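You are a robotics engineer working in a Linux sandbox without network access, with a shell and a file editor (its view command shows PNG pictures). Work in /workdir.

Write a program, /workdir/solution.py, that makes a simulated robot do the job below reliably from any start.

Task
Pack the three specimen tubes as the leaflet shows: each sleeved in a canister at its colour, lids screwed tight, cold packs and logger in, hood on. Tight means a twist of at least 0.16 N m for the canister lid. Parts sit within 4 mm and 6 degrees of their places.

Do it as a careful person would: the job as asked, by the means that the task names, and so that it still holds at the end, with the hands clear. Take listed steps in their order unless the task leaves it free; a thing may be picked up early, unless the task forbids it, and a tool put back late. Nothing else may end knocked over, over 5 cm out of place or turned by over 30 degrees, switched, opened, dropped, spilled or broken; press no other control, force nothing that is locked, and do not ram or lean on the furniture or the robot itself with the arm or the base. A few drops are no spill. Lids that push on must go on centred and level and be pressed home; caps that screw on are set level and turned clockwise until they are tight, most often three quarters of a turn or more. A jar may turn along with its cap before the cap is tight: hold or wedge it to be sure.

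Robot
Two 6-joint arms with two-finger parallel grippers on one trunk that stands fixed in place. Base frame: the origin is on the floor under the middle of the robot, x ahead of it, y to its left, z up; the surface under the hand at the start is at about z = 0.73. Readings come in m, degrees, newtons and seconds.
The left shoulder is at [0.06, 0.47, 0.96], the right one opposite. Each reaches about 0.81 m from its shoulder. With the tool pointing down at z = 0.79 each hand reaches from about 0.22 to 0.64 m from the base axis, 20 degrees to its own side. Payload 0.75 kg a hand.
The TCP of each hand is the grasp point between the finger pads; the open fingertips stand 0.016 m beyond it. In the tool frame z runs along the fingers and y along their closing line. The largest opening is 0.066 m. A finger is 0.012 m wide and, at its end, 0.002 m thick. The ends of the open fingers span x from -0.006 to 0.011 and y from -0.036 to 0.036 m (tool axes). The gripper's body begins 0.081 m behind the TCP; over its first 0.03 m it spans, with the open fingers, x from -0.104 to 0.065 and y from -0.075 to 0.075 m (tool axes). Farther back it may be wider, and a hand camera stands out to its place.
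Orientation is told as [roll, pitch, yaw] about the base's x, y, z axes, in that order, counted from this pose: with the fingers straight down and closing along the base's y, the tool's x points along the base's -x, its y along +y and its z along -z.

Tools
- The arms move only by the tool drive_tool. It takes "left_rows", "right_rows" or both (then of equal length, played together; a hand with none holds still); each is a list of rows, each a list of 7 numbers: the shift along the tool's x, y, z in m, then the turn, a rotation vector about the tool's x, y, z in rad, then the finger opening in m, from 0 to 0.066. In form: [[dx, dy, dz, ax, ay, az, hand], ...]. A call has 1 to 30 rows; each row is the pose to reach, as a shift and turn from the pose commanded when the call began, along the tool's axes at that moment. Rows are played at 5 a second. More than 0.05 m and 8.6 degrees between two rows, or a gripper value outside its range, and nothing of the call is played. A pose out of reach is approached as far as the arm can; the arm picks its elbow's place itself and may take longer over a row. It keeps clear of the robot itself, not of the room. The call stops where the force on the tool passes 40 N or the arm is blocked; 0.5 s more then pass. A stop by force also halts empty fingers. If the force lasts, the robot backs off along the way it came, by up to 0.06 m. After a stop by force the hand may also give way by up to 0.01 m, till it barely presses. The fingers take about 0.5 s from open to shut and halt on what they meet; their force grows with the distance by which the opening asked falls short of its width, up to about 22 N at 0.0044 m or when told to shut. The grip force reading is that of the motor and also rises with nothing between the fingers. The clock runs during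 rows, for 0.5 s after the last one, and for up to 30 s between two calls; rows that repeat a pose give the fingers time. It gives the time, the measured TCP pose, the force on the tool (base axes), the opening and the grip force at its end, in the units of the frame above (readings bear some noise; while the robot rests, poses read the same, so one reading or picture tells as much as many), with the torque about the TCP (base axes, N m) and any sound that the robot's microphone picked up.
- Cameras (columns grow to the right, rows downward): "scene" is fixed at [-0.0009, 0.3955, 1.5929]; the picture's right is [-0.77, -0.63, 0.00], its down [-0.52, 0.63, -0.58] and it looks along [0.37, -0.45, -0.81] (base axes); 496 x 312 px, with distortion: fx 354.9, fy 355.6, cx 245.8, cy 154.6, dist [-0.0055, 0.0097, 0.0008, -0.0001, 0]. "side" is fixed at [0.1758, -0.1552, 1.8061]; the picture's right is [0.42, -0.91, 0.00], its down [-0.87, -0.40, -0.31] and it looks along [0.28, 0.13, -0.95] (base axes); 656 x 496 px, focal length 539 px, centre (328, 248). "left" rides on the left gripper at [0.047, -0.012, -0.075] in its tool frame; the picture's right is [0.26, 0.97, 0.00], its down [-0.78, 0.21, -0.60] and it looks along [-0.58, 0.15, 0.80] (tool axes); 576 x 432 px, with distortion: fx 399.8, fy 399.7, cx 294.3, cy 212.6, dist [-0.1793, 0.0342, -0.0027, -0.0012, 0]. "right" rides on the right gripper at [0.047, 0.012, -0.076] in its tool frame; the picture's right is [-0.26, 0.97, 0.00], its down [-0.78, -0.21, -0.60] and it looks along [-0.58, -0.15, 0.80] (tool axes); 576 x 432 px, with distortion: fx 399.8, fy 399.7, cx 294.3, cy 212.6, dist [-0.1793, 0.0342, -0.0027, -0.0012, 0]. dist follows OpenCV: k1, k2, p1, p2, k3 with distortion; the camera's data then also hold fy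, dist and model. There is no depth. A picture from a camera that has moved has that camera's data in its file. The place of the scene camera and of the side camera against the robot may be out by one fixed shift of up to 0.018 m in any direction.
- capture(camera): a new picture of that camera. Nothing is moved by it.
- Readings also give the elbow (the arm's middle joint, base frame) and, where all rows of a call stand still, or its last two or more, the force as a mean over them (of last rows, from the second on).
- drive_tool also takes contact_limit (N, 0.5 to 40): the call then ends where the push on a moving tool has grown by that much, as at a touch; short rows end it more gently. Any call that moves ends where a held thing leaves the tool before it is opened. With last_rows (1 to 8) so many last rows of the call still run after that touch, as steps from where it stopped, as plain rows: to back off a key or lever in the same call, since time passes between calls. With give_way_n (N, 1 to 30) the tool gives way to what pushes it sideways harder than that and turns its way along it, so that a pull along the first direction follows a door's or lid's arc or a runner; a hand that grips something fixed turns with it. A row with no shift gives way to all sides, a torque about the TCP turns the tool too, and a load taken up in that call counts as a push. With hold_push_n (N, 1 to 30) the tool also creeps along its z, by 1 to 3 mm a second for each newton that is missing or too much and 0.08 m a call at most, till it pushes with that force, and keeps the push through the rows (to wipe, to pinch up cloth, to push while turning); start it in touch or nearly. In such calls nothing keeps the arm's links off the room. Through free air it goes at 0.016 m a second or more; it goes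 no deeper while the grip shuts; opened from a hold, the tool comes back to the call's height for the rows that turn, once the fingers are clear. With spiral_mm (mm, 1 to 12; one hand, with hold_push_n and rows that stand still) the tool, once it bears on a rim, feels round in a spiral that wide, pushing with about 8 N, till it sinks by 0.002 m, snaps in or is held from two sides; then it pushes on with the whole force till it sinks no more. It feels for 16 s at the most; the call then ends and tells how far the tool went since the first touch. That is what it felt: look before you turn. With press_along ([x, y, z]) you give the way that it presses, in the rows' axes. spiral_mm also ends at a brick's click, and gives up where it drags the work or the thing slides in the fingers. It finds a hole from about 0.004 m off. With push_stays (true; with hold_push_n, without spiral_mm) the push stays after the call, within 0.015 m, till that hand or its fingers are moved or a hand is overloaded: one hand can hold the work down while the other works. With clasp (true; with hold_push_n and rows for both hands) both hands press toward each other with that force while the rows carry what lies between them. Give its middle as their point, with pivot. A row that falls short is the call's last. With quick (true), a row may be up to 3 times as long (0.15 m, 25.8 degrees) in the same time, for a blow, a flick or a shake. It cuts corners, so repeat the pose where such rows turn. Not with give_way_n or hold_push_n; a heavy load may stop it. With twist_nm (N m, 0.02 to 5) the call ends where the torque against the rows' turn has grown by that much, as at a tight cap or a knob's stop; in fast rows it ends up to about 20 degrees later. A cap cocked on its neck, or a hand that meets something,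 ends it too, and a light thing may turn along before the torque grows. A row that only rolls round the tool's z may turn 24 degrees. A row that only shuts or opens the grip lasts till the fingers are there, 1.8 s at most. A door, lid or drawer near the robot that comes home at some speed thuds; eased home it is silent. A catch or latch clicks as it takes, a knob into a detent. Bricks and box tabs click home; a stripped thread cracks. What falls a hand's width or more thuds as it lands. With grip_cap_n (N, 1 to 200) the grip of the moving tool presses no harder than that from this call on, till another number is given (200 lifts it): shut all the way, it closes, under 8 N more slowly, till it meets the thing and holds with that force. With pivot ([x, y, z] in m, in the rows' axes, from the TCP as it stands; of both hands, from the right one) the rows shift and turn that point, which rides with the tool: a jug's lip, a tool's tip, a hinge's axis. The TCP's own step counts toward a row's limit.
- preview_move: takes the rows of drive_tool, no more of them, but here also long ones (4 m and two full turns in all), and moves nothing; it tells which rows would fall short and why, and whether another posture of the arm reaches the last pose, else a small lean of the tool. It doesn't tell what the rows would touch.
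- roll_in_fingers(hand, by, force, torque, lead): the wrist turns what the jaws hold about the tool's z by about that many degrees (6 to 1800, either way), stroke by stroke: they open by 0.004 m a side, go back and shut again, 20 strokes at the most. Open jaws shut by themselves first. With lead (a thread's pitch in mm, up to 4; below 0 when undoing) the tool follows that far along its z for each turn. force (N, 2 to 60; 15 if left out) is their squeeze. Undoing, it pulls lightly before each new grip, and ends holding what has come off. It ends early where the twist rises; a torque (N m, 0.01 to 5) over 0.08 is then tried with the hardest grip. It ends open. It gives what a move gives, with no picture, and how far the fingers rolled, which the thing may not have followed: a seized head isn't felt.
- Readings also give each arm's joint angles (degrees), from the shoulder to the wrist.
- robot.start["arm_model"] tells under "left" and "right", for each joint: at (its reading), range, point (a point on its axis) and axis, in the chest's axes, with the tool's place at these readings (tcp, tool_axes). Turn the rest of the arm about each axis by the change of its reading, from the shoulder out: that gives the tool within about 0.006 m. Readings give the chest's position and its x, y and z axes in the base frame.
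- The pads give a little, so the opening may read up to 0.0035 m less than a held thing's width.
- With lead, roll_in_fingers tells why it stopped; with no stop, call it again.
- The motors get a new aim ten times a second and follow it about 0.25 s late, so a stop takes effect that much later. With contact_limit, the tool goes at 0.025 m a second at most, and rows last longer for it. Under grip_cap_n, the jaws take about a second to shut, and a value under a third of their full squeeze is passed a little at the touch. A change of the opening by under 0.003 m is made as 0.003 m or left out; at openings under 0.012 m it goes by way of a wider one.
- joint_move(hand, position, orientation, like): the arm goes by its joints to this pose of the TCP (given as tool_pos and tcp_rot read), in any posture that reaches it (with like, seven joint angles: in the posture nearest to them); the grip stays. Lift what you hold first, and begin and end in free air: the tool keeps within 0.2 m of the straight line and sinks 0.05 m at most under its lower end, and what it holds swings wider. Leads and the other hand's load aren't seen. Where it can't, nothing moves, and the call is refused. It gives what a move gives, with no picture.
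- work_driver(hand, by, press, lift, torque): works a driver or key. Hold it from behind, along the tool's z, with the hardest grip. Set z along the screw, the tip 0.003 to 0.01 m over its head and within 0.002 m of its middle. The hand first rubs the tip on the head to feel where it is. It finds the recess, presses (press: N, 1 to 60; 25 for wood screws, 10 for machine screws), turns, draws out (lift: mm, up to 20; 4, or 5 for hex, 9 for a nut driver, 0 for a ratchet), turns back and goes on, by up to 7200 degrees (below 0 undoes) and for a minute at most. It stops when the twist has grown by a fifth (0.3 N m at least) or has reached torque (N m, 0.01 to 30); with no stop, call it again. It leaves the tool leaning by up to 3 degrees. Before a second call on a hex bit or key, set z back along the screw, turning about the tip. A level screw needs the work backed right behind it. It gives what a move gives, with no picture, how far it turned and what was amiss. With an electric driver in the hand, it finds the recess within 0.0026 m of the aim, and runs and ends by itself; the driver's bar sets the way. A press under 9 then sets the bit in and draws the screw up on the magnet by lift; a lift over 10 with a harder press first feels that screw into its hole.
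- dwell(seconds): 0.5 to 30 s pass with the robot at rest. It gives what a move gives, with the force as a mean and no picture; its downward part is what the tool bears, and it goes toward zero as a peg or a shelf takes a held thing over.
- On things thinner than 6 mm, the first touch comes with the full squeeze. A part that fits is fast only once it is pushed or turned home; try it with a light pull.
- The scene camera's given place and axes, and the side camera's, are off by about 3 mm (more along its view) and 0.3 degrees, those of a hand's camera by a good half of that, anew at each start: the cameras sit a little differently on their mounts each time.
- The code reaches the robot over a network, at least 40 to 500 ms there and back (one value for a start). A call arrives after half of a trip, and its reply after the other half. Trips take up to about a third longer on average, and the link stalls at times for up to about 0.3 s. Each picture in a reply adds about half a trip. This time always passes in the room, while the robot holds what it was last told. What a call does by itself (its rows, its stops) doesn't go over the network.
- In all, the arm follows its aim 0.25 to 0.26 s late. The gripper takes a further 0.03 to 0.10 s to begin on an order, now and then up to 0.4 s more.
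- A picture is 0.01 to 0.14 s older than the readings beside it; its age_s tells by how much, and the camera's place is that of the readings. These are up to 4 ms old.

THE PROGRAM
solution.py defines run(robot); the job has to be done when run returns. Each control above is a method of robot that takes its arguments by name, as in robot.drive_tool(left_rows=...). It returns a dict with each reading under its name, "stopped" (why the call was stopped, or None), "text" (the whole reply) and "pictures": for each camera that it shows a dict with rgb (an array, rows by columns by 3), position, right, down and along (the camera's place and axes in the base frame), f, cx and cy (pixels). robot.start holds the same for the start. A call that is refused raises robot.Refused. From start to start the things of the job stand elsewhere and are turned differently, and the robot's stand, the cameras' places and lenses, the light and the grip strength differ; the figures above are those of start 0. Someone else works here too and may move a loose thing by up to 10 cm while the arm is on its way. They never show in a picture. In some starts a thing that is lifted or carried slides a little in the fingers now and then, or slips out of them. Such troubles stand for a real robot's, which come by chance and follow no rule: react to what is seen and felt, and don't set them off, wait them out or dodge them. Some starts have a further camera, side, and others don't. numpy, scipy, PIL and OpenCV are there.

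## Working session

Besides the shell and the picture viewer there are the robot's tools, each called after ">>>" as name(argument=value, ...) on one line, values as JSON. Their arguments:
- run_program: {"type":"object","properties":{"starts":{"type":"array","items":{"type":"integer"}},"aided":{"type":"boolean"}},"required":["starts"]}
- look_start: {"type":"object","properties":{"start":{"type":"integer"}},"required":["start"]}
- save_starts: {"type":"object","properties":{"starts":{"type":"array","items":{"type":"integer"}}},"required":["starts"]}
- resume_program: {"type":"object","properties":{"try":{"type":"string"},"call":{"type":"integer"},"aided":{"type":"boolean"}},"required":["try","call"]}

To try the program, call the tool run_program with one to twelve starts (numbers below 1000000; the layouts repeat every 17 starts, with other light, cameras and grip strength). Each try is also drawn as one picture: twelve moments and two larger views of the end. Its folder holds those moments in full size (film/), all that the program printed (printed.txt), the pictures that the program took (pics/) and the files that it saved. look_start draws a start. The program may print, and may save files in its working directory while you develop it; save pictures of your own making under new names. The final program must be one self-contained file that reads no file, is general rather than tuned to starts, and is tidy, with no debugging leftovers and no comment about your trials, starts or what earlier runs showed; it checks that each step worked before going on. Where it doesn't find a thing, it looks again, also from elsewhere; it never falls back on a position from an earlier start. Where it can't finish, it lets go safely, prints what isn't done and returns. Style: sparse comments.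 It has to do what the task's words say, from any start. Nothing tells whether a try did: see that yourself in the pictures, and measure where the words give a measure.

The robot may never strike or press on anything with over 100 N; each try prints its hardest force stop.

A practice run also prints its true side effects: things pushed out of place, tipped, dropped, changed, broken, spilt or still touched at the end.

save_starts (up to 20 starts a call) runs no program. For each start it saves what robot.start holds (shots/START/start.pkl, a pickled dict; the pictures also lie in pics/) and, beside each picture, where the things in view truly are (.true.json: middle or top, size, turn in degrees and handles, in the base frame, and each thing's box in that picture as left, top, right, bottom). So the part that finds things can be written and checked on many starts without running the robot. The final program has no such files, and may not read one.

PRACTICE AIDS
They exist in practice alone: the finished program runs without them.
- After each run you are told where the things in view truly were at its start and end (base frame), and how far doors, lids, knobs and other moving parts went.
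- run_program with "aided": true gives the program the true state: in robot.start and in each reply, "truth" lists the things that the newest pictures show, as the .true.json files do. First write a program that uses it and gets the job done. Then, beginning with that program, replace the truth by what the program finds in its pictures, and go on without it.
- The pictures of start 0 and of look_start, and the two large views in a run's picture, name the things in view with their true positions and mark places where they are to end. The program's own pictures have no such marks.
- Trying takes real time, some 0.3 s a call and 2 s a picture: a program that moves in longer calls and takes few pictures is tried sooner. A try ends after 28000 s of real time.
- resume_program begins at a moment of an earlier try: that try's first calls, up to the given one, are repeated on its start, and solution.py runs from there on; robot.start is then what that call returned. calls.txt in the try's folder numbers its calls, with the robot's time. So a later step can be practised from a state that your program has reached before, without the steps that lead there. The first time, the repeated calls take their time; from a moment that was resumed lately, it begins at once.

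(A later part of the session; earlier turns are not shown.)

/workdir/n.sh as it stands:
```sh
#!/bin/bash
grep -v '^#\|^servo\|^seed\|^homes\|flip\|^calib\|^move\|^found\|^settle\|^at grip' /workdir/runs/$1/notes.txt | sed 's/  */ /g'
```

>>> run_program(starts=[34,35,36,37,38,39,40,42,43,46,48,49], aided=true)

```text
start 34: the program ran to its end; ended at 1598 s after 573 calls; force stops 0; side effects: none; picture: runs/018_start34/film.png
truly, at the start (base frame, m): square canister middle [0.405, 0.3, 0.771], turned -90.0 degrees; absorbent sleeve middle [0.468, 0.313, 0.776], turned -30.0 degrees; red capped specimen tube middle [0.56, 0.22, 0.786], turned -90.0 degrees; square canister middle [0.405, 0.22, 0.771], turned -90.0 degrees; absorbent sleeve middle [0.506, 0.216, 0.776], turned 169.0 degrees; yellow capped specimen tube middle [0.56, 0.14, 0.786], turned -90.0 degrees; square canister middle [0.41, 0.106, 0.771], turned 117.0 degrees; absorbent sleeve middle [0.508, 0.145, 0.776], turned -124.0 degrees; green capped specimen tube middle [0.56, 0.3, 0.786], turned -90.0 degrees; slim cold pack middle [0.302, -0.413, 0.775], turned -90.0 degrees; slim cold pack middle [0.302, -0.297, 0.775], turned -90.0 degrees; slim cold pack middle [0.358, -0.413, 0.775], turned -90.0 degrees; slim cold pack middle [0.358, -0.297, 0.775], turned -90.0 degrees; temperature logger middle [0.3, -0.13, 0.776], turned -90.0 degrees; shipper hood middle [0.495, -0.365, 0.801], turned -90.0 degrees; canister lid middle [0.32, 0.3, 0.763], turned -90.0 degrees
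truly, at the end (base frame, m): square canister middle [0.456, 0.008, 0.787], turned 179.0 degrees; absorbent sleeve middle [0.457, 0.007, 0.796], turned -43.0 degrees; red capped specimen tube middle [0.457, 0.006, 0.808], turned -115.0 degrees; square canister middle [0.455, -0.07, 0.787], turned 90.0 degrees; absorbent sleeve middle [0.456, -0.069, 0.796], turned 176.0 degrees; yellow capped specimen tube middle [0.457, -0.07, 0.808], turned -94.0 degrees; square canister middle [0.454, -0.148, 0.787], turned 90.0 degrees; absorbent sleeve middle [0.454, -0.148, 0.796], turned 146.0 degrees; green capped specimen tube middle [0.454, -0.149, 0.808], turned 151.0 degrees; slim cold pack middle [0.398, -0.132, 0.787], turned -90.0 degrees; slim cold pack middle [0.513, -0.008, 0.787], turned 90.0 degrees; slim cold pack middle [0.511, -0.133, 0.787], turned -91.0 degrees; slim cold pack middle [0.399, -0.007, 0.787], turned -90.0 degrees; temperature logger middle [0.398, -0.07, 0.788], turned -90.0 degrees; shipper hood middle [0.456, -0.069, 0.837], turned -90.0 degrees; canister lid middle [0.456, 0.008, 0.832], turned -165.0 degrees
Packed: all steps are done.
cpu 162 setbacks 0

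start 35: the program ran to its end; ended at 2202 s after 748 calls; force stops 0; side effects: none; picture: runs/018_start35/film.png
truly, at the start (base frame, m): square canister middle [0.5, 0.329, 0.767], turned 108.0 degrees; absorbent sleeve middle [0.535, 0.25, 0.776], turned -90.0 degrees; red capped specimen tube middle [0.61, 0.17, 0.786], turned -90.0 degrees; square canister middle [0.455, 0.17, 0.771], turned -90.0 degrees; absorbent sleeve middle [0.553, 0.168, 0.776], turned 4.0 degrees; yellow capped specimen tube middle [0.61, 0.09, 0.786], turned -90.0 degrees; square canister middle [0.464, 0.087, 0.771], turned 100.0 degrees; absorbent sleeve middle [0.552, 0.057, 0.776], turned -161.0 degrees; green capped specimen tube middle [0.61, 0.25, 0.786], turned -90.0 degrees; slim cold pack middle [0.27, -0.537, 0.739], turned -92.0 degrees; slim cold pack middle [0.352, -0.347, 0.775], turned -90.0 degrees; slim cold pack middle [0.408, -0.463, 0.775], turned -90.0 degrees; slim cold pack middle [0.408, -0.347, 0.775], turned -90.0 degrees; temperature logger middle [0.35, -0.18, 0.776], turned -90.0 degrees; shipper hood middle [0.545, -0.415, 0.801], turned -90.0 degrees; canister lid middle [0.403, 0.325, 0.76], turned -33.0 degrees
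truly, at the end (base frame, m): square canister middle [0.505, -0.042, 0.787], turned 89.0 degrees; absorbent sleeve middle [0.504, -0.041, 0.796], turned -67.0 degrees; red capped specimen tube middle [0.504, -0.04, 0.808], turned -107.0 degrees; square canister middle [0.505, -0.12, 0.787], turned 91.0 degrees; absorbent sleeve middle [0.504, -0.12, 0.796], turned -64.0 degrees; yellow capped specimen tube middle [0.505, -0.121, 0.808], turned -88.0 degrees; square canister middle [0.505, -0.197, 0.787], turned 1.0 degrees; absorbent sleeve middle [0.505, -0.197, 0.796], turned 124.0 degrees; green capped specimen tube middle [0.506, -0.197, 0.808], turned 122.0 degrees; slim cold pack middle [0.563, -0.056, 0.787], turned -90.0 degrees; slim cold pack middle [0.562, -0.182, 0.787], turned -90.0 degrees; slim cold pack middle [0.448, -0.057, 0.787], turned -90.0 degrees; shipper hood middle [0.505, -0.119, 0.837], turned -90.0 degrees; canister lid middle [0.505, -0.12, 0.832], turned 150.0 degrees; canister lid middle [0.505, -0.042, 0.832], turned -93.0 degrees; canister lid middle [0.505, -0.197, 0.832], turned -41.0 degrees
Packed: all steps are done.
cpu 295 setbacks 4

start 36: the program ran to its end; ended at 1844 s after 661 calls; force stops 0; side effects: none; picture: runs/018_start36/film.png
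truly, at the start (base frame, m): square canister middle [0.455, 0.25, 0.771], turned -90.0 degrees; absorbent sleeve middle [0.524, 0.282, 0.776], turned 12.0 degrees; red capped specimen tube middle [0.61, 0.17, 0.786], turned -90.0 degrees; square canister middle [0.455, 0.17, 0.771], turned -90.0 degrees; absorbent sleeve middle [0.535, 0.17, 0.776], turned -90.0 degrees; yellow capped specimen tube middle [0.61, 0.09, 0.786], turned -90.0 degrees; square canister middle [0.471, 0.058, 0.771], turned 119.0 degrees; absorbent sleeve middle [0.56, 0.055, 0.776], turned 43.0 degrees; green capped specimen tube middle [0.61, 0.25, 0.786], turned -90.0 degrees; slim cold pack middle [0.348, -0.598, 0.739], turned -2.0 degrees; slim cold pack middle [0.352, -0.347, 0.775], turned -90.0 degrees; slim cold pack middle [0.408, -0.463, 0.775], turned -90.0 degrees; slim cold pack middle [0.408, -0.347, 0.775], turned -90.0 degrees; temperature logger middle [0.35, -0.18, 0.776], turned -90.0 degrees; shipper hood middle [0.545, -0.415, 0.801], turned -90.0 degrees; canister lid middle [0.371, 0.282, 0.763], turned 151.0 degrees
truly, at the end (base frame, m): square canister middle [0.505, -0.041, 0.787], turned 91.0 degrees; absorbent sleeve middle [0.504, -0.041, 0.796], turned 25.0 degrees; red capped specimen tube middle [0.505, -0.041, 0.808], turned -123.0 degrees; square canister middle [0.505, -0.119, 0.787], turned 89.0 degrees; absorbent sleeve middle [0.505, -0.118, 0.796], turned -170.0 degrees; yellow capped specimen tube middle [0.505, -0.119, 0.808], turned -92.0 degrees; square canister middle [0.505, -0.197, 0.787], turned 91.0 degrees; absorbent sleeve middle [0.503, -0.198, 0.796], turned 88.0 degrees; green capped specimen tube middle [0.503, -0.198,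 0.808], turned 115.0 degrees; slim cold pack middle [0.563, -0.056, 0.787], turned 90.0 degrees; slim cold pack middle [0.448, -0.181, 0.787], turned -91.0 degrees; slim cold pack middle [0.448, -0.055, 0.787], turned -90.0 degrees; slim cold pack middle [0.562, -0.182, 0.787], turned -90.0 degrees; temperature logger middle [0.447, -0.119, 0.788], turned -90.0 degrees; shipper hood middle [0.505, -0.12, 0.837], turned -90.0 degrees; canister lid middle [0.505, -0.041, 0.832], turned -12.0 degrees
Packed: all steps are done.
cpu 226 setbacks 0

start 37: the program ran to its end; ended at 2634 s after 1042 calls; force stops 2, the hardest at 52 N; side effects: none; picture: runs/018_start37/film.png
truly, at the start (base frame, m): square canister middle [0.461, 0.318, 0.769], turned 161.0 degrees; absorbent sleeve middle [0.562, 0.362, 0.747], turned 177.0 degrees; red capped specimen tube middle [0.61, 0.17, 0.786], turned -90.0 degrees; square canister middle [0.437, 0.205, 0.771], turned -72.0 degrees; absorbent sleeve middle [0.505, 0.216, 0.776], turned -25.0 degrees; yellow capped specimen tube middle [0.61, 0.09, 0.786], turned -90.0 degrees; square canister middle [0.457, 0.123, 0.771], turned 124.0 degrees; absorbent sleeve middle [0.535, 0.09, 0.776], turned -90.0 degrees; green capped specimen tube middle [0.61, 0.25, 0.786], turned -90.0 degrees; slim cold pack middle [0.409, -0.598, 0.739], turned -157.0 degrees; slim cold pack middle [0.352, -0.347, 0.775], turned -90.0 degrees; slim cold pack middle [0.408, -0.463, 0.775], turned -90.0 degrees; slim cold pack middle [0.408, -0.347, 0.775], turned -90.0 degrees; temperature logger middle [0.35, -0.18, 0.776], turned -90.0 degrees; shipper hood middle [0.545, -0.415, 0.801], turned -90.0 degrees;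 canister lid middle [0.329, 0.273, 0.763], turned 132.0 degrees
truly, at the end (base frame, m): square canister middle [0.505, -0.039, 0.787], turned 1.0 degrees; absorbent sleeve middle [0.505, -0.039, 0.796], turned 108.0 degrees; red capped specimen tube middle [0.505, -0.038, 0.808], turned -116.0 degrees; square canister middle [0.504, -0.117, 0.787], turned 90.0 degrees; absorbent sleeve middle [0.505, -0.117, 0.796], turned -55.0 degrees; yellow capped specimen tube middle [0.506, -0.117, 0.808], turned -91.0 degrees; square canister middle [0.505, -0.196, 0.787], turned 0.0 degrees; absorbent sleeve middle [0.504, -0.197, 0.796], turned -148.0 degrees; green capped specimen tube middle [0.504, -0.196, 0.808], turned -157.0 degrees; slim cold pack middle [0.562, -0.054, 0.787], turned -91.0 degrees; slim cold pack middle [0.448, -0.18, 0.787], turned -90.0 degrees; slim cold pack middle [0.448, -0.055, 0.787], turned 90.0 degrees; slim cold pack middle [0.561, -0.18, 0.787], turned -90.0 degrees; temperature logger middle [0.448, -0.117, 0.788], turned -90.0 degrees; shipper hood middle [0.374, 0.115, 0.868], turned -177.0 degrees; canister lid middle [0.505, -0.039, 0.832], turned -105.0 degrees
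Stopped (the hood does not go in). Not done: hood on.
cpu 305 setbacks 10

start 38: the program ran to its end; ended at 1771 s after 686 calls; force stops 0; side effects: none; picture: runs/018_start38/film.png
truly, at the start (base frame, m): square canister middle [0.455, 0.3, 0.771], turned -90.0 degrees; absorbent sleeve middle [0.497, 0.405, 0.747], turned -1.0 degrees; red capped specimen tube middle [0.61, 0.22, 0.786], turned -90.0 degrees; square canister middle [0.48, 0.238, 0.771], turned -95.0 degrees; absorbent sleeve middle [0.549, 0.218, 0.776], turned -36.0 degrees; yellow capped specimen tube middle [0.61, 0.14, 0.786], turned -90.0 degrees; square canister middle [0.47, 0.108, 0.771], turned -111.0 degrees; absorbent sleeve middle [0.545, 0.137, 0.776], turned -74.0 degrees; green capped specimen tube middle [0.61, 0.3, 0.786], turned -90.0 degrees; slim cold pack middle [0.352, -0.413, 0.775], turned -90.0 degrees; slim cold pack middle [0.352, -0.297, 0.775], turned -90.0 degrees; slim cold pack middle [0.408, -0.413, 0.775], turned -90.0 degrees; slim cold pack middle [0.408, -0.297, 0.775], turned -90.0 degrees; temperature logger middle [0.35, -0.13, 0.776], turned -90.0 degrees; shipper hood middle [0.545, -0.365, 0.801], turned -90.0 degrees; canister lid middle [0.314, 0.308, 0.763], turned -45.0 degrees
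truly, at the end (base frame, m): square canister middle [0.505, 0.009, 0.787], turned -90.0 degrees; absorbent sleeve middle [0.504, 0.008, 0.796], turned -151.0 degrees; red capped specimen tube middle [0.504, 0.009, 0.808], turned -106.0 degrees; square canister middle [0.505, -0.07, 0.787], turned -179.0 degrees; absorbent sleeve middle [0.506, -0.071, 0.796], turned -22.0 degrees; yellow capped specimen tube middle [0.507, -0.071, 0.808], turned -78.0 degrees; square canister middle [0.504, -0.148, 0.787], turned 180.0 degrees; absorbent sleeve middle [0.504, -0.147, 0.796], turned -152.0 degrees; green capped specimen tube middle [0.505, -0.147, 0.808], turned -59.0 degrees; slim cold pack middle [0.561, -0.134, 0.787], turned 90.0 degrees; slim cold pack middle [0.447, -0.133, 0.787], turned -90.0 degrees; slim cold pack middle [0.563, -0.008, 0.787], turned 89.0 degrees; slim cold pack middle [0.448, -0.006, 0.787], turned -90.0 degrees; shipper hood middle [0.505, -0.071, 0.837], turned -91.0 degrees; canister lid middle [0.505, 0.009, 0.832], turned -2.0 degrees; canister lid middle [0.505, -0.07, 0.832], turned -28.0 degrees
Packed: all steps are done.
cpu 228 setbacks 1

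start 39: the program ran to its end; ended at 1859 s after 665 calls; force stops 0; side effects: none; picture: runs/018_start39/film.png
truly, at the start (base frame, m): square canister middle [0.455, 0.35, 0.771], turned -90.0 degrees; absorbent sleeve middle [0.535, 0.35, 0.776], turned -90.0 degrees; red capped specimen tube middle [0.61, 0.27, 0.786], turned -90.0 degrees; square canister middle [0.455, 0.27, 0.771], turned -90.0 degrees; absorbent sleeve middle [0.535, 0.27, 0.776], turned -90.0 degrees; yellow capped specimen tube middle [0.61, 0.19, 0.786], turned -90.0 degrees; square canister middle [0.455, 0.19, 0.771], turned -90.0 degrees; absorbent sleeve middle [0.535, 0.19, 0.776], turned -90.0 degrees; green capped specimen tube middle [0.61, 0.35, 0.786], turned -90.0 degrees; slim cold pack middle [0.272, -0.341, 0.739], turned -90.0 degrees; slim cold pack middle [0.352, -0.247, 0.775], turned -90.0 degrees; slim cold pack middle [0.394, -0.497, 0.739], turned 14.0 degrees; slim cold pack middle [0.408, -0.247, 0.775], turned -90.0 degrees; temperature logger middle [0.35, -0.08, 0.776], turned -90.0 degrees; shipper hood middle [0.574, -0.327, 0.801], turned -89.0 degrees; canister lid middle [0.323, 0.364, 0.763], turned 1.0 degrees
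truly, at the end (base frame, m): square canister middle [0.505, 0.058, 0.787], turned -89.0 degrees; absorbent sleeve middle [0.505, 0.058, 0.796], turned -106.0 degrees; red capped specimen tube middle [0.505, 0.058, 0.808], turned -121.0 degrees; square canister middle [0.504, -0.02, 0.787], turned 90.0 degrees; absorbent sleeve middle [0.504, -0.019, 0.796], turned -94.0 degrees; yellow capped specimen tube middle [0.505, -0.018, 0.808], turned -106.0 degrees; square canister middle [0.504, -0.098, 0.787], turned -180.0 degrees; absorbent sleeve middle [0.504, -0.099, 0.796], turned -163.0 degrees; green capped specimen tube middle [0.503, -0.1, 0.808], turned -43.0 degrees; slim cold pack middle [0.448, 0.042, 0.787], turned 90.0 degrees; slim cold pack middle [0.447, -0.084, 0.787], turned -91.0 degrees; slim cold pack middle [0.562, 0.042, 0.787], turned 90.0 degrees; slim cold pack middle [0.562, -0.083, 0.787], turned 90.0 degrees; temperature logger middle [0.447, -0.02, 0.788], turned -90.0 degrees; shipper hood middle [0.504, -0.021, 0.837], turned -90.0 degrees; canister lid middle [0.505, 0.058, 0.832], turned 34.0 degrees
Packed: all steps are done.
cpu 231 setbacks 0

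start 40: the program ran to its end; ended at 1874 s after 761 calls; force stops 0; side effects: none; picture: runs/018_start40/film.png
truly, at the start (base frame, m): square canister middle [0.455, 0.25, 0.771], turned -90.0 degrees; absorbent sleeve middle [0.529, 0.299, 0.776], turned 65.0 degrees; red capped specimen tube middle [0.61, 0.17, 0.786], turned -90.0 degrees; square canister middle [0.455, 0.17, 0.771], turned -90.0 degrees; absorbent sleeve middle [0.56, 0.21, 0.776], turned 146.0 degrees; yellow capped specimen tube middle [0.61, 0.09, 0.786], turned -90.0 degrees; square canister middle [0.455, 0.09, 0.771], turned -90.0 degrees; absorbent sleeve middle [0.516, 0.071, 0.776], turned -134.0 degrees; green capped specimen tube middle [0.61, 0.25, 0.786], turned -90.0 degrees; slim cold pack middle [0.343, -0.588, 0.739], turned 177.0 degrees; slim cold pack middle [0.352, -0.347, 0.775], turned -90.0 degrees; slim cold pack middle [0.408, -0.463, 0.775], turned -90.0 degrees; slim cold pack middle [0.408, -0.347, 0.775], turned -90.0 degrees; temperature logger middle [0.35, -0.18, 0.776], turned -90.0 degrees; shipper hood middle [0.545, -0.415, 0.801], turned -90.0 degrees; canister lid middle [0.317, 0.325, 0.759], turned -129.0 degrees
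truly, at the end (base frame, m): square canister middle [0.505, -0.043, 0.787], turned 90.0 degrees; absorbent sleeve middle [0.506, -0.043, 0.796], turned 81.0 degrees; red capped specimen tube middle [0.507, -0.043, 0.808], turned -106.0 degrees; square canister middle [0.505, -0.12, 0.787], turned 91.0 degrees; absorbent sleeve middle [0.504, -0.12, 0.796], turned 71.0 degrees; yellow capped specimen tube middle [0.504, -0.119, 0.808], turned -92.0 degrees; square canister middle [0.505, -0.198, 0.787], turned 88.0 degrees; absorbent sleeve middle [0.505, -0.197, 0.796], turned 174.0 degrees; green capped specimen tube middle [0.506, -0.196, 0.808], turned -140.0 degrees; slim cold pack middle [0.563, -0.059, 0.787], turned -90.0 degrees; slim cold pack middle [0.447, -0.183, 0.787], turned -90.0 degrees; slim cold pack middle [0.561, -0.184, 0.787], turned -90.0 degrees; slim cold pack middle [0.449, -0.057, 0.787], turned -91.0 degrees; temperature logger middle [0.448, -0.12, 0.788], turned -91.0 degrees; shipper hood middle [0.504, -0.12, 0.837], turned -90.0 degrees; canister lid middle [0.505, -0.043, 0.832], turned 91.0 degrees
Packed: all steps are done.
cpu 249 setbacks 0

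start 42: the program ran to its end; ended at 1768 s after 632 calls; force stops 0; side effects: none; picture: runs/018_start42/film.png
truly, at the start (base frame, m): square canister middle [0.455, 0.4, 0.771], turned -90.0 degrees; absorbent sleeve middle [0.518, 0.503, 0.747], turned 175.0 degrees; red capped specimen tube middle [0.61, 0.32, 0.786], turned -90.0 degrees; square canister middle [0.466, 0.309, 0.771], turned -74.0 degrees; absorbent sleeve middle [0.533, 0.349, 0.776], turned 157.0 degrees; yellow capped specimen tube middle [0.61, 0.24, 0.786], turned -90.0 degrees; square canister middle [0.429, 0.222, 0.771], turned -22.0 degrees; absorbent sleeve middle [0.542, 0.214, 0.776], turned 136.0 degrees; green capped specimen tube middle [0.61, 0.4, 0.786], turned -90.0 degrees; slim cold pack middle [0.316, -0.311, 0.771], turned 103.0 degrees; slim cold pack middle [0.27, -0.185, 0.739], turned 94.0 degrees; slim cold pack middle [0.408, -0.313, 0.775], turned -90.0 degrees; slim cold pack middle [0.408, -0.197, 0.775], turned -90.0 degrees; temperature logger middle [0.35, -0.03, 0.776], turned -90.0 degrees; shipper hood middle [0.545, -0.265, 0.801], turned -90.0 degrees; canister lid middle [0.36, 0.417, 0.763], turned 160.0 degrees
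truly, at the end (base frame, m): square canister middle [0.505, 0.109, 0.787], turned -90.0 degrees; absorbent sleeve middle [0.505, 0.108, 0.796], turned 145.0 degrees; red capped specimen tube middle [0.506, 0.107, 0.808], turned -154.0 degrees; square canister middle [0.505, 0.03, 0.787], turned -91.0 degrees; absorbent sleeve middle [0.504, 0.032, 0.796], turned 122.0 degrees; yellow capped specimen tube middle [0.505, 0.031, 0.808], turned -106.0 degrees; square canister middle [0.505, -0.048, 0.787], turned -179.0 degrees; absorbent sleeve middle [0.504, -0.048, 0.796], turned 96.0 degrees; green capped specimen tube middle [0.505, -0.047, 0.808], turned -145.0 degrees; slim cold pack middle [0.448, -0.033, 0.787], turned 89.0 degrees; slim cold pack middle [0.562, 0.092, 0.787], turned -90.0 degrees; slim cold pack middle [0.562, -0.033, 0.787], turned -90.0 degrees; slim cold pack middle [0.449, 0.093, 0.787], turned -89.0 degrees; temperature logger middle [0.449, 0.03, 0.788], turned -90.0 degrees; shipper hood middle [0.506, 0.03, 0.837], turned -91.0 degrees; canister lid middle [0.505, 0.109, 0.832], turned 85.0 degrees
Packed: all steps are done.
cpu 230 setbacks 0

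start 43: the program ran to its end; ended at 1814 s after 672 calls; force stops 0; side effects: none; picture: runs/018_start43/film.png
truly, at the start (base frame, m): square canister middle [0.471, 0.305, 0.771], turned 24.0 degrees; absorbent sleeve middle [0.553, 0.311, 0.776], turned -36.0 degrees; red capped specimen tube middle [0.61, 0.22, 0.786], turned -90.0 degrees; square canister middle [0.455, 0.22, 0.771], turned -90.0 degrees; absorbent sleeve middle [0.522, 0.212, 0.776], turned -146.0 degrees; yellow capped specimen tube middle [0.61, 0.14, 0.786], turned -90.0 degrees; square canister middle [0.46, 0.11, 0.771], turned -32.0 degrees; absorbent sleeve middle [0.553, 0.109, 0.776], turned -38.0 degrees; green capped specimen tube middle [0.61, 0.3, 0.786], turned -90.0 degrees; slim cold pack middle [0.264, -0.432, 0.739], turned 76.0 degrees; slim cold pack middle [0.352, -0.297, 0.775], turned -90.0 degrees; slim cold pack middle [0.408, -0.413, 0.775], turned -90.0 degrees; slim cold pack middle [0.408, -0.297, 0.775], turned -90.0 degrees; temperature logger middle [0.35, -0.13, 0.776], turned -90.0 degrees; shipper hood middle [0.545, -0.365, 0.801], turned -90.0 degrees; canister lid middle [0.349, 0.327, 0.763], turned -141.0 degrees
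truly, at the end (base frame, m): square canister middle [0.506, 0.008, 0.787], turned -90.0 degrees; absorbent sleeve middle [0.505, 0.008, 0.796], turned -79.0 degrees; red capped specimen tube middle [0.505, 0.007, 0.808], turned -103.0 degrees; square canister middle [0.505, -0.07, 0.787], turned 91.0 degrees; absorbent sleeve middle [0.504, -0.07, 0.796], turned 175.0 degrees; yellow capped specimen tube middle [0.504, -0.069, 0.808], turned -70.0 degrees; square canister middle [0.505, -0.147, 0.787], turned -90.0 degrees; absorbent sleeve middle [0.505, -0.147, 0.796], turned -88.0 degrees; green capped specimen tube middle [0.504, -0.147, 0.808], turned 148.0 degrees; slim cold pack middle [0.562, -0.007, 0.787], turned -90.0 degrees; slim cold pack middle [0.561, -0.134, 0.787], turned -90.0 degrees; slim cold pack middle [0.448, -0.007, 0.787], turned -91.0 degrees; slim cold pack middle [0.447, -0.133, 0.787], turned -91.0 degrees; temperature logger middle [0.448, -0.069, 0.788], turned -90.0 degrees; shipper hood middle [0.505, -0.071, 0.837], turned -90.0 degrees; canister lid middle [0.506, 0.008, 0.832], turned 146.0 degrees
Packed: all steps are done.
cpu 214 setbacks 1

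start 46: the program ran to its end; ended at 1814 s after 613 calls; force stops 0; side effects: none; picture: runs/018_start46/film.png
truly, at the start (base frame, m): square canister middle [0.482, 0.44, 0.771], turned -153.0 degrees; absorbent sleeve middle [0.593, 0.502, 0.748], turned -3.0 degrees; red capped specimen tube middle [0.61, 0.32, 0.786], turned -90.0 degrees; square canister middle [0.455, 0.32, 0.771], turned -90.0 degrees; absorbent sleeve middle [0.535, 0.32, 0.776], turned -90.0 degrees; yellow capped specimen tube middle [0.61, 0.24, 0.786], turned -90.0 degrees; square canister middle [0.457, 0.213, 0.771], turned -134.0 degrees; absorbent sleeve middle [0.548, 0.227, 0.776], turned 88.0 degrees; green capped specimen tube middle [0.61, 0.4, 0.786], turned -90.0 degrees; slim cold pack middle [0.377, -0.447, 0.739], turned 28.0 degrees; slim cold pack middle [0.352, -0.197, 0.775], turned -90.0 degrees; slim cold pack middle [0.408, -0.313, 0.775], turned -90.0 degrees; slim cold pack middle [0.408, -0.197, 0.775], turned -90.0 degrees; temperature logger middle [0.35, -0.03, 0.776], turned -90.0 degrees; shipper hood middle [0.545, -0.265, 0.801], turned -90.0 degrees; canister lid middle [0.375, 0.432, 0.763], turned 22.0 degrees
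truly, at the end (base frame, m): square canister middle [0.504, 0.109, 0.787], turned -178.0 degrees; absorbent sleeve middle [0.504, 0.108, 0.796], turned -17.0 degrees; red capped specimen tube middle [0.504, 0.107, 0.808], turned -112.0 degrees; square canister middle [0.504, 0.03, 0.787], turned -89.0 degrees; absorbent sleeve middle [0.504, 0.032, 0.796], turned -102.0 degrees; yellow capped specimen tube middle [0.505, 0.032, 0.808], turned -99.0 degrees; square canister middle [0.504, -0.048, 0.787], turned 91.0 degrees; absorbent sleeve middle [0.504, -0.048, 0.796], turned 43.0 degrees; green capped specimen tube middle [0.505, -0.048, 0.808], turned -148.0 degrees; slim cold pack middle [0.562, 0.093, 0.787], turned 90.0 degrees; slim cold pack middle [0.447, -0.033, 0.787], turned -90.0 degrees; slim cold pack middle [0.447, 0.093, 0.787], turned -89.0 degrees; slim cold pack middle [0.56, -0.032, 0.787], turned 90.0 degrees; temperature logger middle [0.447, 0.03, 0.788], turned -90.0 degrees; shipper hood middle [0.504, 0.03, 0.837], turned -90.0 degrees; canister lid middle [0.504, 0.109, 0.832], turned -36.0 degrees
Packed: all steps are done.
cpu 235 setbacks 0

start 48: the program ran to its end; ended at 1498 s after 623 calls; force stops 0; side effects: none; picture: runs/018_start48/film.png
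truly, at the start (base frame, m): square canister middle [0.467, 0.384, 0.771], turned -64.0 degrees; absorbent sleeve middle [0.543, 0.399, 0.776], turned 66.0 degrees; red capped specimen tube middle [0.61, 0.27, 0.786], turned -90.0 degrees; square canister middle [0.464, 0.262, 0.771], turned 11.0 degrees; absorbent sleeve middle [0.567, 0.304, 0.776], turned 88.0 degrees; yellow capped specimen tube middle [0.61, 0.19, 0.786], turned -90.0 degrees; square canister middle [0.458, 0.168, 0.771], turned 58.0 degrees; absorbent sleeve middle [0.531, 0.176, 0.776], turned 153.0 degrees; green capped specimen tube middle [0.61, 0.35, 0.786], turned -90.0 degrees; slim cold pack middle [0.32, -0.494, 0.742], turned 135.0 degrees; slim cold pack middle [0.311, -0.299, 0.771], turned -88.0 degrees; slim cold pack middle [0.408, -0.363, 0.775], turned -90.0 degrees; slim cold pack middle [0.408, -0.247, 0.775], turned -90.0 degrees; temperature logger middle [0.35, -0.08, 0.776], turned -90.0 degrees; shipper hood middle [0.545, -0.315, 0.801], turned -90.0 degrees; canister lid middle [0.366, 0.416, 0.761], turned 171.0 degrees
truly, at the end (base frame, m): square canister middle [0.505, 0.058, 0.787], turned -89.0 degrees; absorbent sleeve middle [0.506, 0.057, 0.796], turned 35.0 degrees; red capped specimen tube middle [0.506, 0.057, 0.808], turned -104.0 degrees; square canister middle [0.505, -0.02, 0.787], turned -179.0 degrees; absorbent sleeve middle [0.504, -0.02, 0.796], turned 84.0 degrees; yellow capped specimen tube middle [0.503, -0.019, 0.808], turned -105.0 degrees; square canister middle [0.505, -0.098, 0.787], turned -89.0 degrees; absorbent sleeve middle [0.506, -0.097, 0.796], turned 94.0 degrees; green capped specimen tube middle [0.505, -0.097,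 0.808], turned 136.0 degrees; slim cold pack middle [0.562, 0.042, 0.787], turned 90.0 degrees; slim cold pack middle [0.447, -0.084, 0.787], turned -90.0 degrees; slim cold pack middle [0.561, -0.083, 0.787], turned -90.0 degrees; slim cold pack middle [0.447, 0.042, 0.787], turned -90.0 degrees; shipper hood middle [0.505, -0.02, 0.837], turned -91.0 degrees; canister lid middle [0.505, 0.058, 0.832], turned 54.0 degrees; canister lid middle [0.505, -0.02, 0.832], turned -148.0 degrees
Packed: all steps are done.
cpu 166 setbacks 0

start 49: the program ran to its end; ended at 1857 s after 763 calls; force stops 0; side effects: none; picture: runs/018_start49/film.png
truly, at the start (base frame, m): square canister middle [0.518, 0.403, 0.771], turned -99.0 degrees; absorbent sleeve middle [0.588, 0.335, 0.776], turned -61.0 degrees; red capped specimen tube middle [0.66, 0.27, 0.786], turned -90.0 degrees; square canister middle [0.505, 0.27, 0.771], turned -90.0 degrees; absorbent sleeve middle [0.585, 0.27, 0.776], turned -90.0 degrees; yellow capped specimen tube middle [0.66, 0.19, 0.786], turned -90.0 degrees; square canister middle [0.505, 0.19, 0.771], turned -90.0 degrees; absorbent sleeve middle [0.562, 0.176, 0.776], turned -164.0 degrees; green capped specimen tube middle [0.66, 0.35, 0.786], turned -90.0 degrees; slim cold pack middle [0.376, -0.495, 0.742], turned 145.0 degrees; slim cold pack middle [0.402, -0.247, 0.775], turned -90.0 degrees; slim cold pack middle [0.458, -0.363, 0.775], turned -90.0 degrees; slim cold pack middle [0.458, -0.247, 0.775], turned -90.0 degrees; temperature logger middle [0.4, -0.08, 0.776], turned -90.0 degrees; shipper hood middle [0.595, -0.315, 0.801], turned -90.0 degrees; canister lid middle [0.369, 0.391,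 0.763], turned -108.0 degrees
truly, at the end (base frame, m): square canister middle [0.555, 0.058, 0.787], turned 1.0 degrees; absorbent sleeve middle [0.555, 0.058, 0.796], turned -92.0 degrees; red capped specimen tube middle [0.555, 0.059, 0.808], turned -120.0 degrees; square canister middle [0.555, -0.019, 0.787], turned 90.0 degrees; absorbent sleeve middle [0.554, -0.019, 0.796], turned -151.0 degrees; yellow capped specimen tube middle [0.554, -0.019, 0.808], turned -119.0 degrees; square canister middle [0.554, -0.098, 0.787], turned 90.0 degrees; absorbent sleeve middle [0.554, -0.097, 0.796], turned 148.0 degrees; green capped specimen tube middle [0.555, -0.097, 0.808], turned -63.0 degrees; slim cold pack middle [0.612, 0.042, 0.787], turned -90.0 degrees; slim cold pack middle [0.497, -0.083, 0.787], turned -90.0 degrees; slim cold pack middle [0.612, -0.083, 0.787], turned 90.0 degrees; temperature logger middle [0.499, -0.019, 0.788], turned -90.0 degrees; shipper hood middle [0.554, -0.02, 0.837], turned -90.0 degrees; canister lid middle [0.555, 0.058, 0.832], turned 165.0 degrees; canister lid middle [0.555, -0.019, 0.832], turned -30.0 degrees
Packed: all steps are done.
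cpu 242 setbacks 0
```

```bash
cd /workdir && ./n.sh 018_start37 | awk '/STEP hood/{p=1} p' | head -120
```

```text
STEP hood on
plan hood 0.5 goal
pick hood right 0.44 141 [-3.4 1.8 0.4 0.3 0.9 0.3] (36.7 -292.9 71.4 | yaw 90.4 tilt 0.6) tilt 12
grasp hood 19.5
measure hood 1 0.22 114 [-0.2 3.1 1. 2.8 -0.2 0. ] (36.5 -289.1 92.8 | yaw 90.2 tilt 3.3)
plan hood 0.1 held goal
put hood right 2 (0.0 0.0 107.0 | yaw 90.0 tilt 0.0) rise 0 tilt 12
measure hood 2 0.26 265 [ 1.4 -0. -0.7 -0.5 -1. -0.8] (0.4 0.2 212.1 | yaw 89.1 tilt 1.1)
 down to 2 miss [-3.96 4.08 -7.27] [-6.9 -5.6 -2.7] None
measure hood 2 0.28 267 [ 0.2 -4.7 -0.1 -4.1 -0.1 0. ] (-0.1 -3.2 216.6 | yaw 90.0 tilt 3.8)
measure hood 2 0.25 268 [-0. -0.5 0.1 0. 0. 0.1] (0.6 -0.3 213.4 | yaw 90.1 tilt 0.4)
 down to 2 miss [-4.82 4.01 -9.1 ] [-0.9 -3. 8.8] None
 down to 2 miss [-4.66 6.68 -8.03] [-0.8 -4.9 6.9] None
 down to 2 miss [-7.06 6.47 -6.97] [-0.3 -3.3 3.7] None
 down to 2 miss [-5.93 3.91 -6.97] [ 1.9 -0.4 5.9] None
 down to 2 miss [-4.17 3.69 -6.93] [ 0.7 -2.2 7.7] None
measure hood 2 0.32 243 [ 0.6 -3. -1.1 -4. -0.2 0.8] (-1.1 -0.4 210.8 | yaw 91.0 tilt 4.0)
measure hood 2 0.31 253 [-0.2 -0. -0.1 -0. -0. -0.1] (-0.7 0.3 211.5 | yaw 89.9 tilt 0.2)
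 down to 2 miss [-6.57 3.34 -8.26] [-6. -4.8 3.7] None
 down to 2 miss [-5.71 7.34 -5.95] [-1.3 -4.4 3.8] None
 down to 0 miss [-6.01 4.91 -7.94] [ 3.9 -1. 7.6] None
SETBACK the hood does not go in
plan hood 0.2 held goal
put hood right 2 (0.0 0.0 107.0 | yaw 90.0 tilt 0.0) rise 0 tilt 21
measure hood 2 0.22 255 [ 0.3 -3.9 -0.1 -4. 0. 0.5] (-1.2 -2.8 211.5 | yaw 90.8 tilt 3.8)
measure hood 2 0.24 263 [-0.1 0.2 0.2 0. 0.1 -0. ] (-1.5 1.1 212.4 | yaw 90.1 tilt 0.1)
 down to 2 miss [-6.13 4.09 -8.43] [-2. -4.1 2.4] None
measure hood 2 0.21 271 [ 0.1 -6.3 -0. -5. 0.2 0.4] (-3.3 -4.1 212.8 | yaw 90.9 tilt 5.0)
measure hood 2 0.23 253 [-0.2 2.2 0.2 -0.1 0.1 -0.2] (-0.9 1.9 210.6 | yaw 89.6 tilt 0.2)
 down to 2 miss [-6.41 3.99 -7.63] [-3.4 -4.3 2.9] None
 down to 2 miss [-4.66 5.84 -6.83] [-3.9 -7. 6.7] None
 down to 2 miss [-7.01 6.67 -6.11] [-1.9 -4.9 4. ] None
 down to 2 miss [-5.7 4.02 -6. ] [ 3.5 -1.8 4.2] None
 down to 0 miss [-5.94 5.14 -7.8 ] [ 3.5 -3.5 7.7] None
measure hood 2 0.2 257 [-0.3 -4.2 0.3 -4. 0. 1. ] (-5.0 0.7 214.7 | yaw 91.6 tilt 3.8)
 down to 2 miss [-6.47 3.27 -8.79] [-2.1 -4.3 3.2] None
 down to 2 miss [ -6.51 3.6 -10.2 ] [-8.7 -9.7 3.5] None
 down to 2 miss [-6.75 4.39 -7.38] [ 1.2 -2.8 3.8] None
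 down to 2 miss [-4.55 1.72 -8.13] [-1.2 -3.3 2.5] None
 down to 2 miss [-4.41 2.02 -9.81] [-5.3 -6.3 2.9] None
SETBACK the hood does not go in
plan hood 0.4 held goal
put hood right 2 (0.0 0.0 107.0 | yaw 90.0 tilt 0.0) rise 0 tilt 30
measure hood 2 0.19 261 [-0.8 -6.3 0.9 -5.3 0. 1.6] (-4.4 -3.8 212.1 | yaw 91.7 tilt 5.2)
 down to 2 miss [-5.93 4.07 -7.48] [-3.9 -5.1 0.6] None
measure hood 2 0.19 256 [-0.9 -4.3 0.7 -4.4 0. 1.7] (-5.5 0.5 212.8 | yaw 92.1 tilt 4.3)
 down to 2 miss [-6.04 3.82 -7.68] [-0.6 -4.2 3.1] None
 down to 2 miss [ -4.73 2.9 -10.2 ] [-5.8 -6.5 4.3] None
 down to 2 miss [-6.01 3.83 -8.97] [-3.9 -5.1 1.1] None
 down to 2 miss [-5.5 3.5 -6.4] [-0.7 -4.4 2. ] None
 down to 2 miss [-3.84 2.32 -7.62] [-3.4 -5.7 2.2] None
measure hood 2 0.19 257 [-0.6 -5. 0.7 -4.3 -0.1 1.7] (-4.9 0.4 212.1 | yaw 92.3 tilt 4.1)
 down to 2 miss [-5.59 3.05 -8.31] [-0.2 -3. 4.8] None
 down to 2 miss [-5.35 3.13 -9.8 ] [-3.8 -6.7 4.6] None
 down to 2 miss [-5.58 3.07 -7.89] [-3.5 -4.2 2.4] None
 down to 2 miss [-4.34 1.73 -7.32] [-1.4 -4.2 3.7] None
 down to 2 miss [-3.49 2.08 -9.02] [-6.6 -6.9 0.4] None
SETBACK the hood does not go in
plan hood 0.4 held goal
put hood right 2 (0.0 0.0 107.0 | yaw 90.0 tilt 0.0) rise 0 tilt 30
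measure hood 2 0.18 253 [-0.8 -5.6 0.8 -5. -0.1 1.7] (-5.4 -0.4 214.1 | yaw 92.1 tilt 4.6)
 down to 2 miss [-5.28 4.25 -6.4 ] [ 2.3 -2.6 6. ] None
measure hood 2 0.19 256 [-0.7 -3.9 0.5 -3.8 -0.2 1.8] (-6.5 2.2 212.9 | yaw 92.5 tilt 3.6)
 down to 2 miss [-5.23 4.8 -6.2 ] [-5.3 -4.7 0. ] None
 down to 2 miss [-4.31 3.69 -9.08] [-5. -7.5 4.4] None
 down to 2 miss [ -6.16 2.59 -10.47] [-0.4 -4.4 6.2] None
 down to 2 miss [-5.66 3.23 -6.1 ] [ 3. -2.4 4.6] None
 down to 2 miss [-3.95 2.45 -6.81] [-3.3 -6.1 4.8] None
measure hood 2 0.2 258 [-0.7 -3.9 0.6 -3.9 -0.2 1.6] (-6.7 3.2 214.9 | yaw 92.1 tilt 3.6)
 down to 2 miss [-4.89 4.31 -6.13] [-2.5 -4.7 5. ] None
 down to 2 miss [-5.01 4.29 -9.05] [-4.6 -7. 3.5] None
 down to 2 miss [-6.36 3.8 -6.48] [ 4.3 -3.6 6.2] None
 down to 2 miss [-4.4 2.4 -5.82] [-3.2 -4.5 4.1] None
 down to 0 miss [-5.14 3.78 -8.1 ] [-1.6 -5. 3.7] None
SETBACK the hood does not go in
plan hood 0.4 held goal
put hood right 2 (0.0 0.0 107.0 | yaw 90.0 tilt 0.0) rise 0 tilt 30
measure hood 2 0.19 259 [-0.5 -4.3 0.6 -3.8 -0. 1.7] (-4.8 0.4 215.2 | yaw 92.1 tilt 3.5)
 down to 2 miss [-5.39 3.65 -7. ] [-0.1 -3.9 4.4] None
measure hood 2 0.18 258 [-0.6 -3.8 0.5 -4. -0.1 1.6] (-5.2 2.7 211.9 | yaw 92.4 tilt 3.8)
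 down to 2 miss [-4.85 3.53 -7.19] [-4.9 -4.8 -0.4] None
 down to 2 miss [-4.16 4.02 -7.78] [-3.4 -6.4 6.7] None
 down to 2 miss [-5.69 4.11 -7.09] [ 2.8 -3.1 7.2] None
 down to 2 miss [-4.96 2.45 -5.91] [-1. -5. 3.3] None
 down to 0 miss [-5.34 3.41 -8.19] [-4.7 -6.9 4.4] None
measure hood 2 0.18 254 [-0.5 -3.8 0.6 -3.7 -0.1 1.5] (-6.3 2.9 213.9 | yaw 92.1 tilt 3.3)
 down to 2 miss [-5.3 3.86 -6.01] [ 2.9 -3.2 6.2] None
 down to 2 miss [-5.5 3.34 -8.86] [-1.3 -5.7 4.5] None
 down to 2 miss [-5.46 2.14 -8.07] [ 2.9 -2.7 3.5] None
 down to 2 miss [-3. 1.72 -6.61] [-5. -4.6 1.9] None
 down to 2 miss [-3.26 3.48 -5.81] [-1.9 -5.8 5.8] None
 down to 0 miss [-5.37 2.97 -7.72] [-2.8 -7.3 5.1] None
SETBACK the hood does not go in
plan hood 0.4 held goal
put hood right 2 (0.0 0.0 107.0 | yaw 90.0 tilt 0.0) rise 0 tilt 30
measure hood 2 0.19 257 [-0.7 -4.5 0.8 -3.8 -0. 1.6] (-5.7 1.7 210.7 | yaw 92.1 tilt 3.7)
 down to 2 miss [-5.18 3.56 -6.01] [ 2.3 -2.2 5.3] None
measure hood 2 0.18 258 [-0.6 -3.5 0.5 -3.7 -0. 1.5] (-6.1 3.5 213.0 | yaw 92.2 tilt 3.2)
 down to 2 miss [-5.24 2.04 -7.8 ] [ 0.4 -3.4 4. ] None
 down to 2 miss [-4.45 1.97 -9.47] [-6.9 -7.2 3.1] None
 down to 2 miss [-5.15 3.19 -7.95] [-3.6 -5.1 1.2] None
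 down to 2 miss [-4.71 2.04 -6.01] [ 4.2 -0.9 5.3] None
 down to 2 miss [-3.8 1.52 -5.95] [ 2. -3.6 7.8] None
 down to 0 miss [-5.23 2.69 -7.93] [-7. -8. 5.3] None
measure hood 2 0.18 259 [-0.5 -3.8 0.6 -4. -0.1 1.5] (-6.7 3.4 212.4 | yaw 92.3 tilt 3.7)
 down to 2 miss [-4.77 3.03 -6.03] [-0.5 -4.5 5.6] None
 down to 2 miss [-4.83 3.62 -7.87] [ 1.2 -4.4 6.7] None
 down to 2 miss [-6.15 2.38 -5.73] [ 0.9 -4.1 5.2] None
 down to 0 miss [-4.87 2.03 -7.93] [-4.5 -5.1 1.8] None
SETBACK the hood does not go in
plan hood 0.4 held goal
put hood right 2 (0.0 0.0 107.0 | yaw 90.0 tilt 0.0) rise 0 tilt 30
measure hood 2 0.18 261 [-0.6 -4.5 0.8 -4.2 0.1 1.5] (-5.4 1.5 214.5 | yaw 92.1 tilt 3.8)
 down to 2 miss [-4.22 3.18 -5.89] [ 4.2 -3.7 4.8] None
 down to 0 miss [-4.62 2.64 -7.89] [-4.1 -5.7 1.1] None
measure hood 2 0.19 259 [-0.3 -4.8 0.6 -3.9 0. 1.4] (-6.0 2.7 216.0 | yaw 92.1 tilt 3.2)
 down to 2 miss [-5.34 2.81 -6.19] [ 4.2 -1.7 4.5] None
 down to 2 miss [-3.85 3.74 -7.06] [-5. -6.9 1.7] None
 down to 2 miss [-5.41 3.76 -5.83] [-1.9 -5.7 2.1] None
 down to 0 miss [-4.47 2.25 -7.81] [-5.7 -7.6 1. ] None
```

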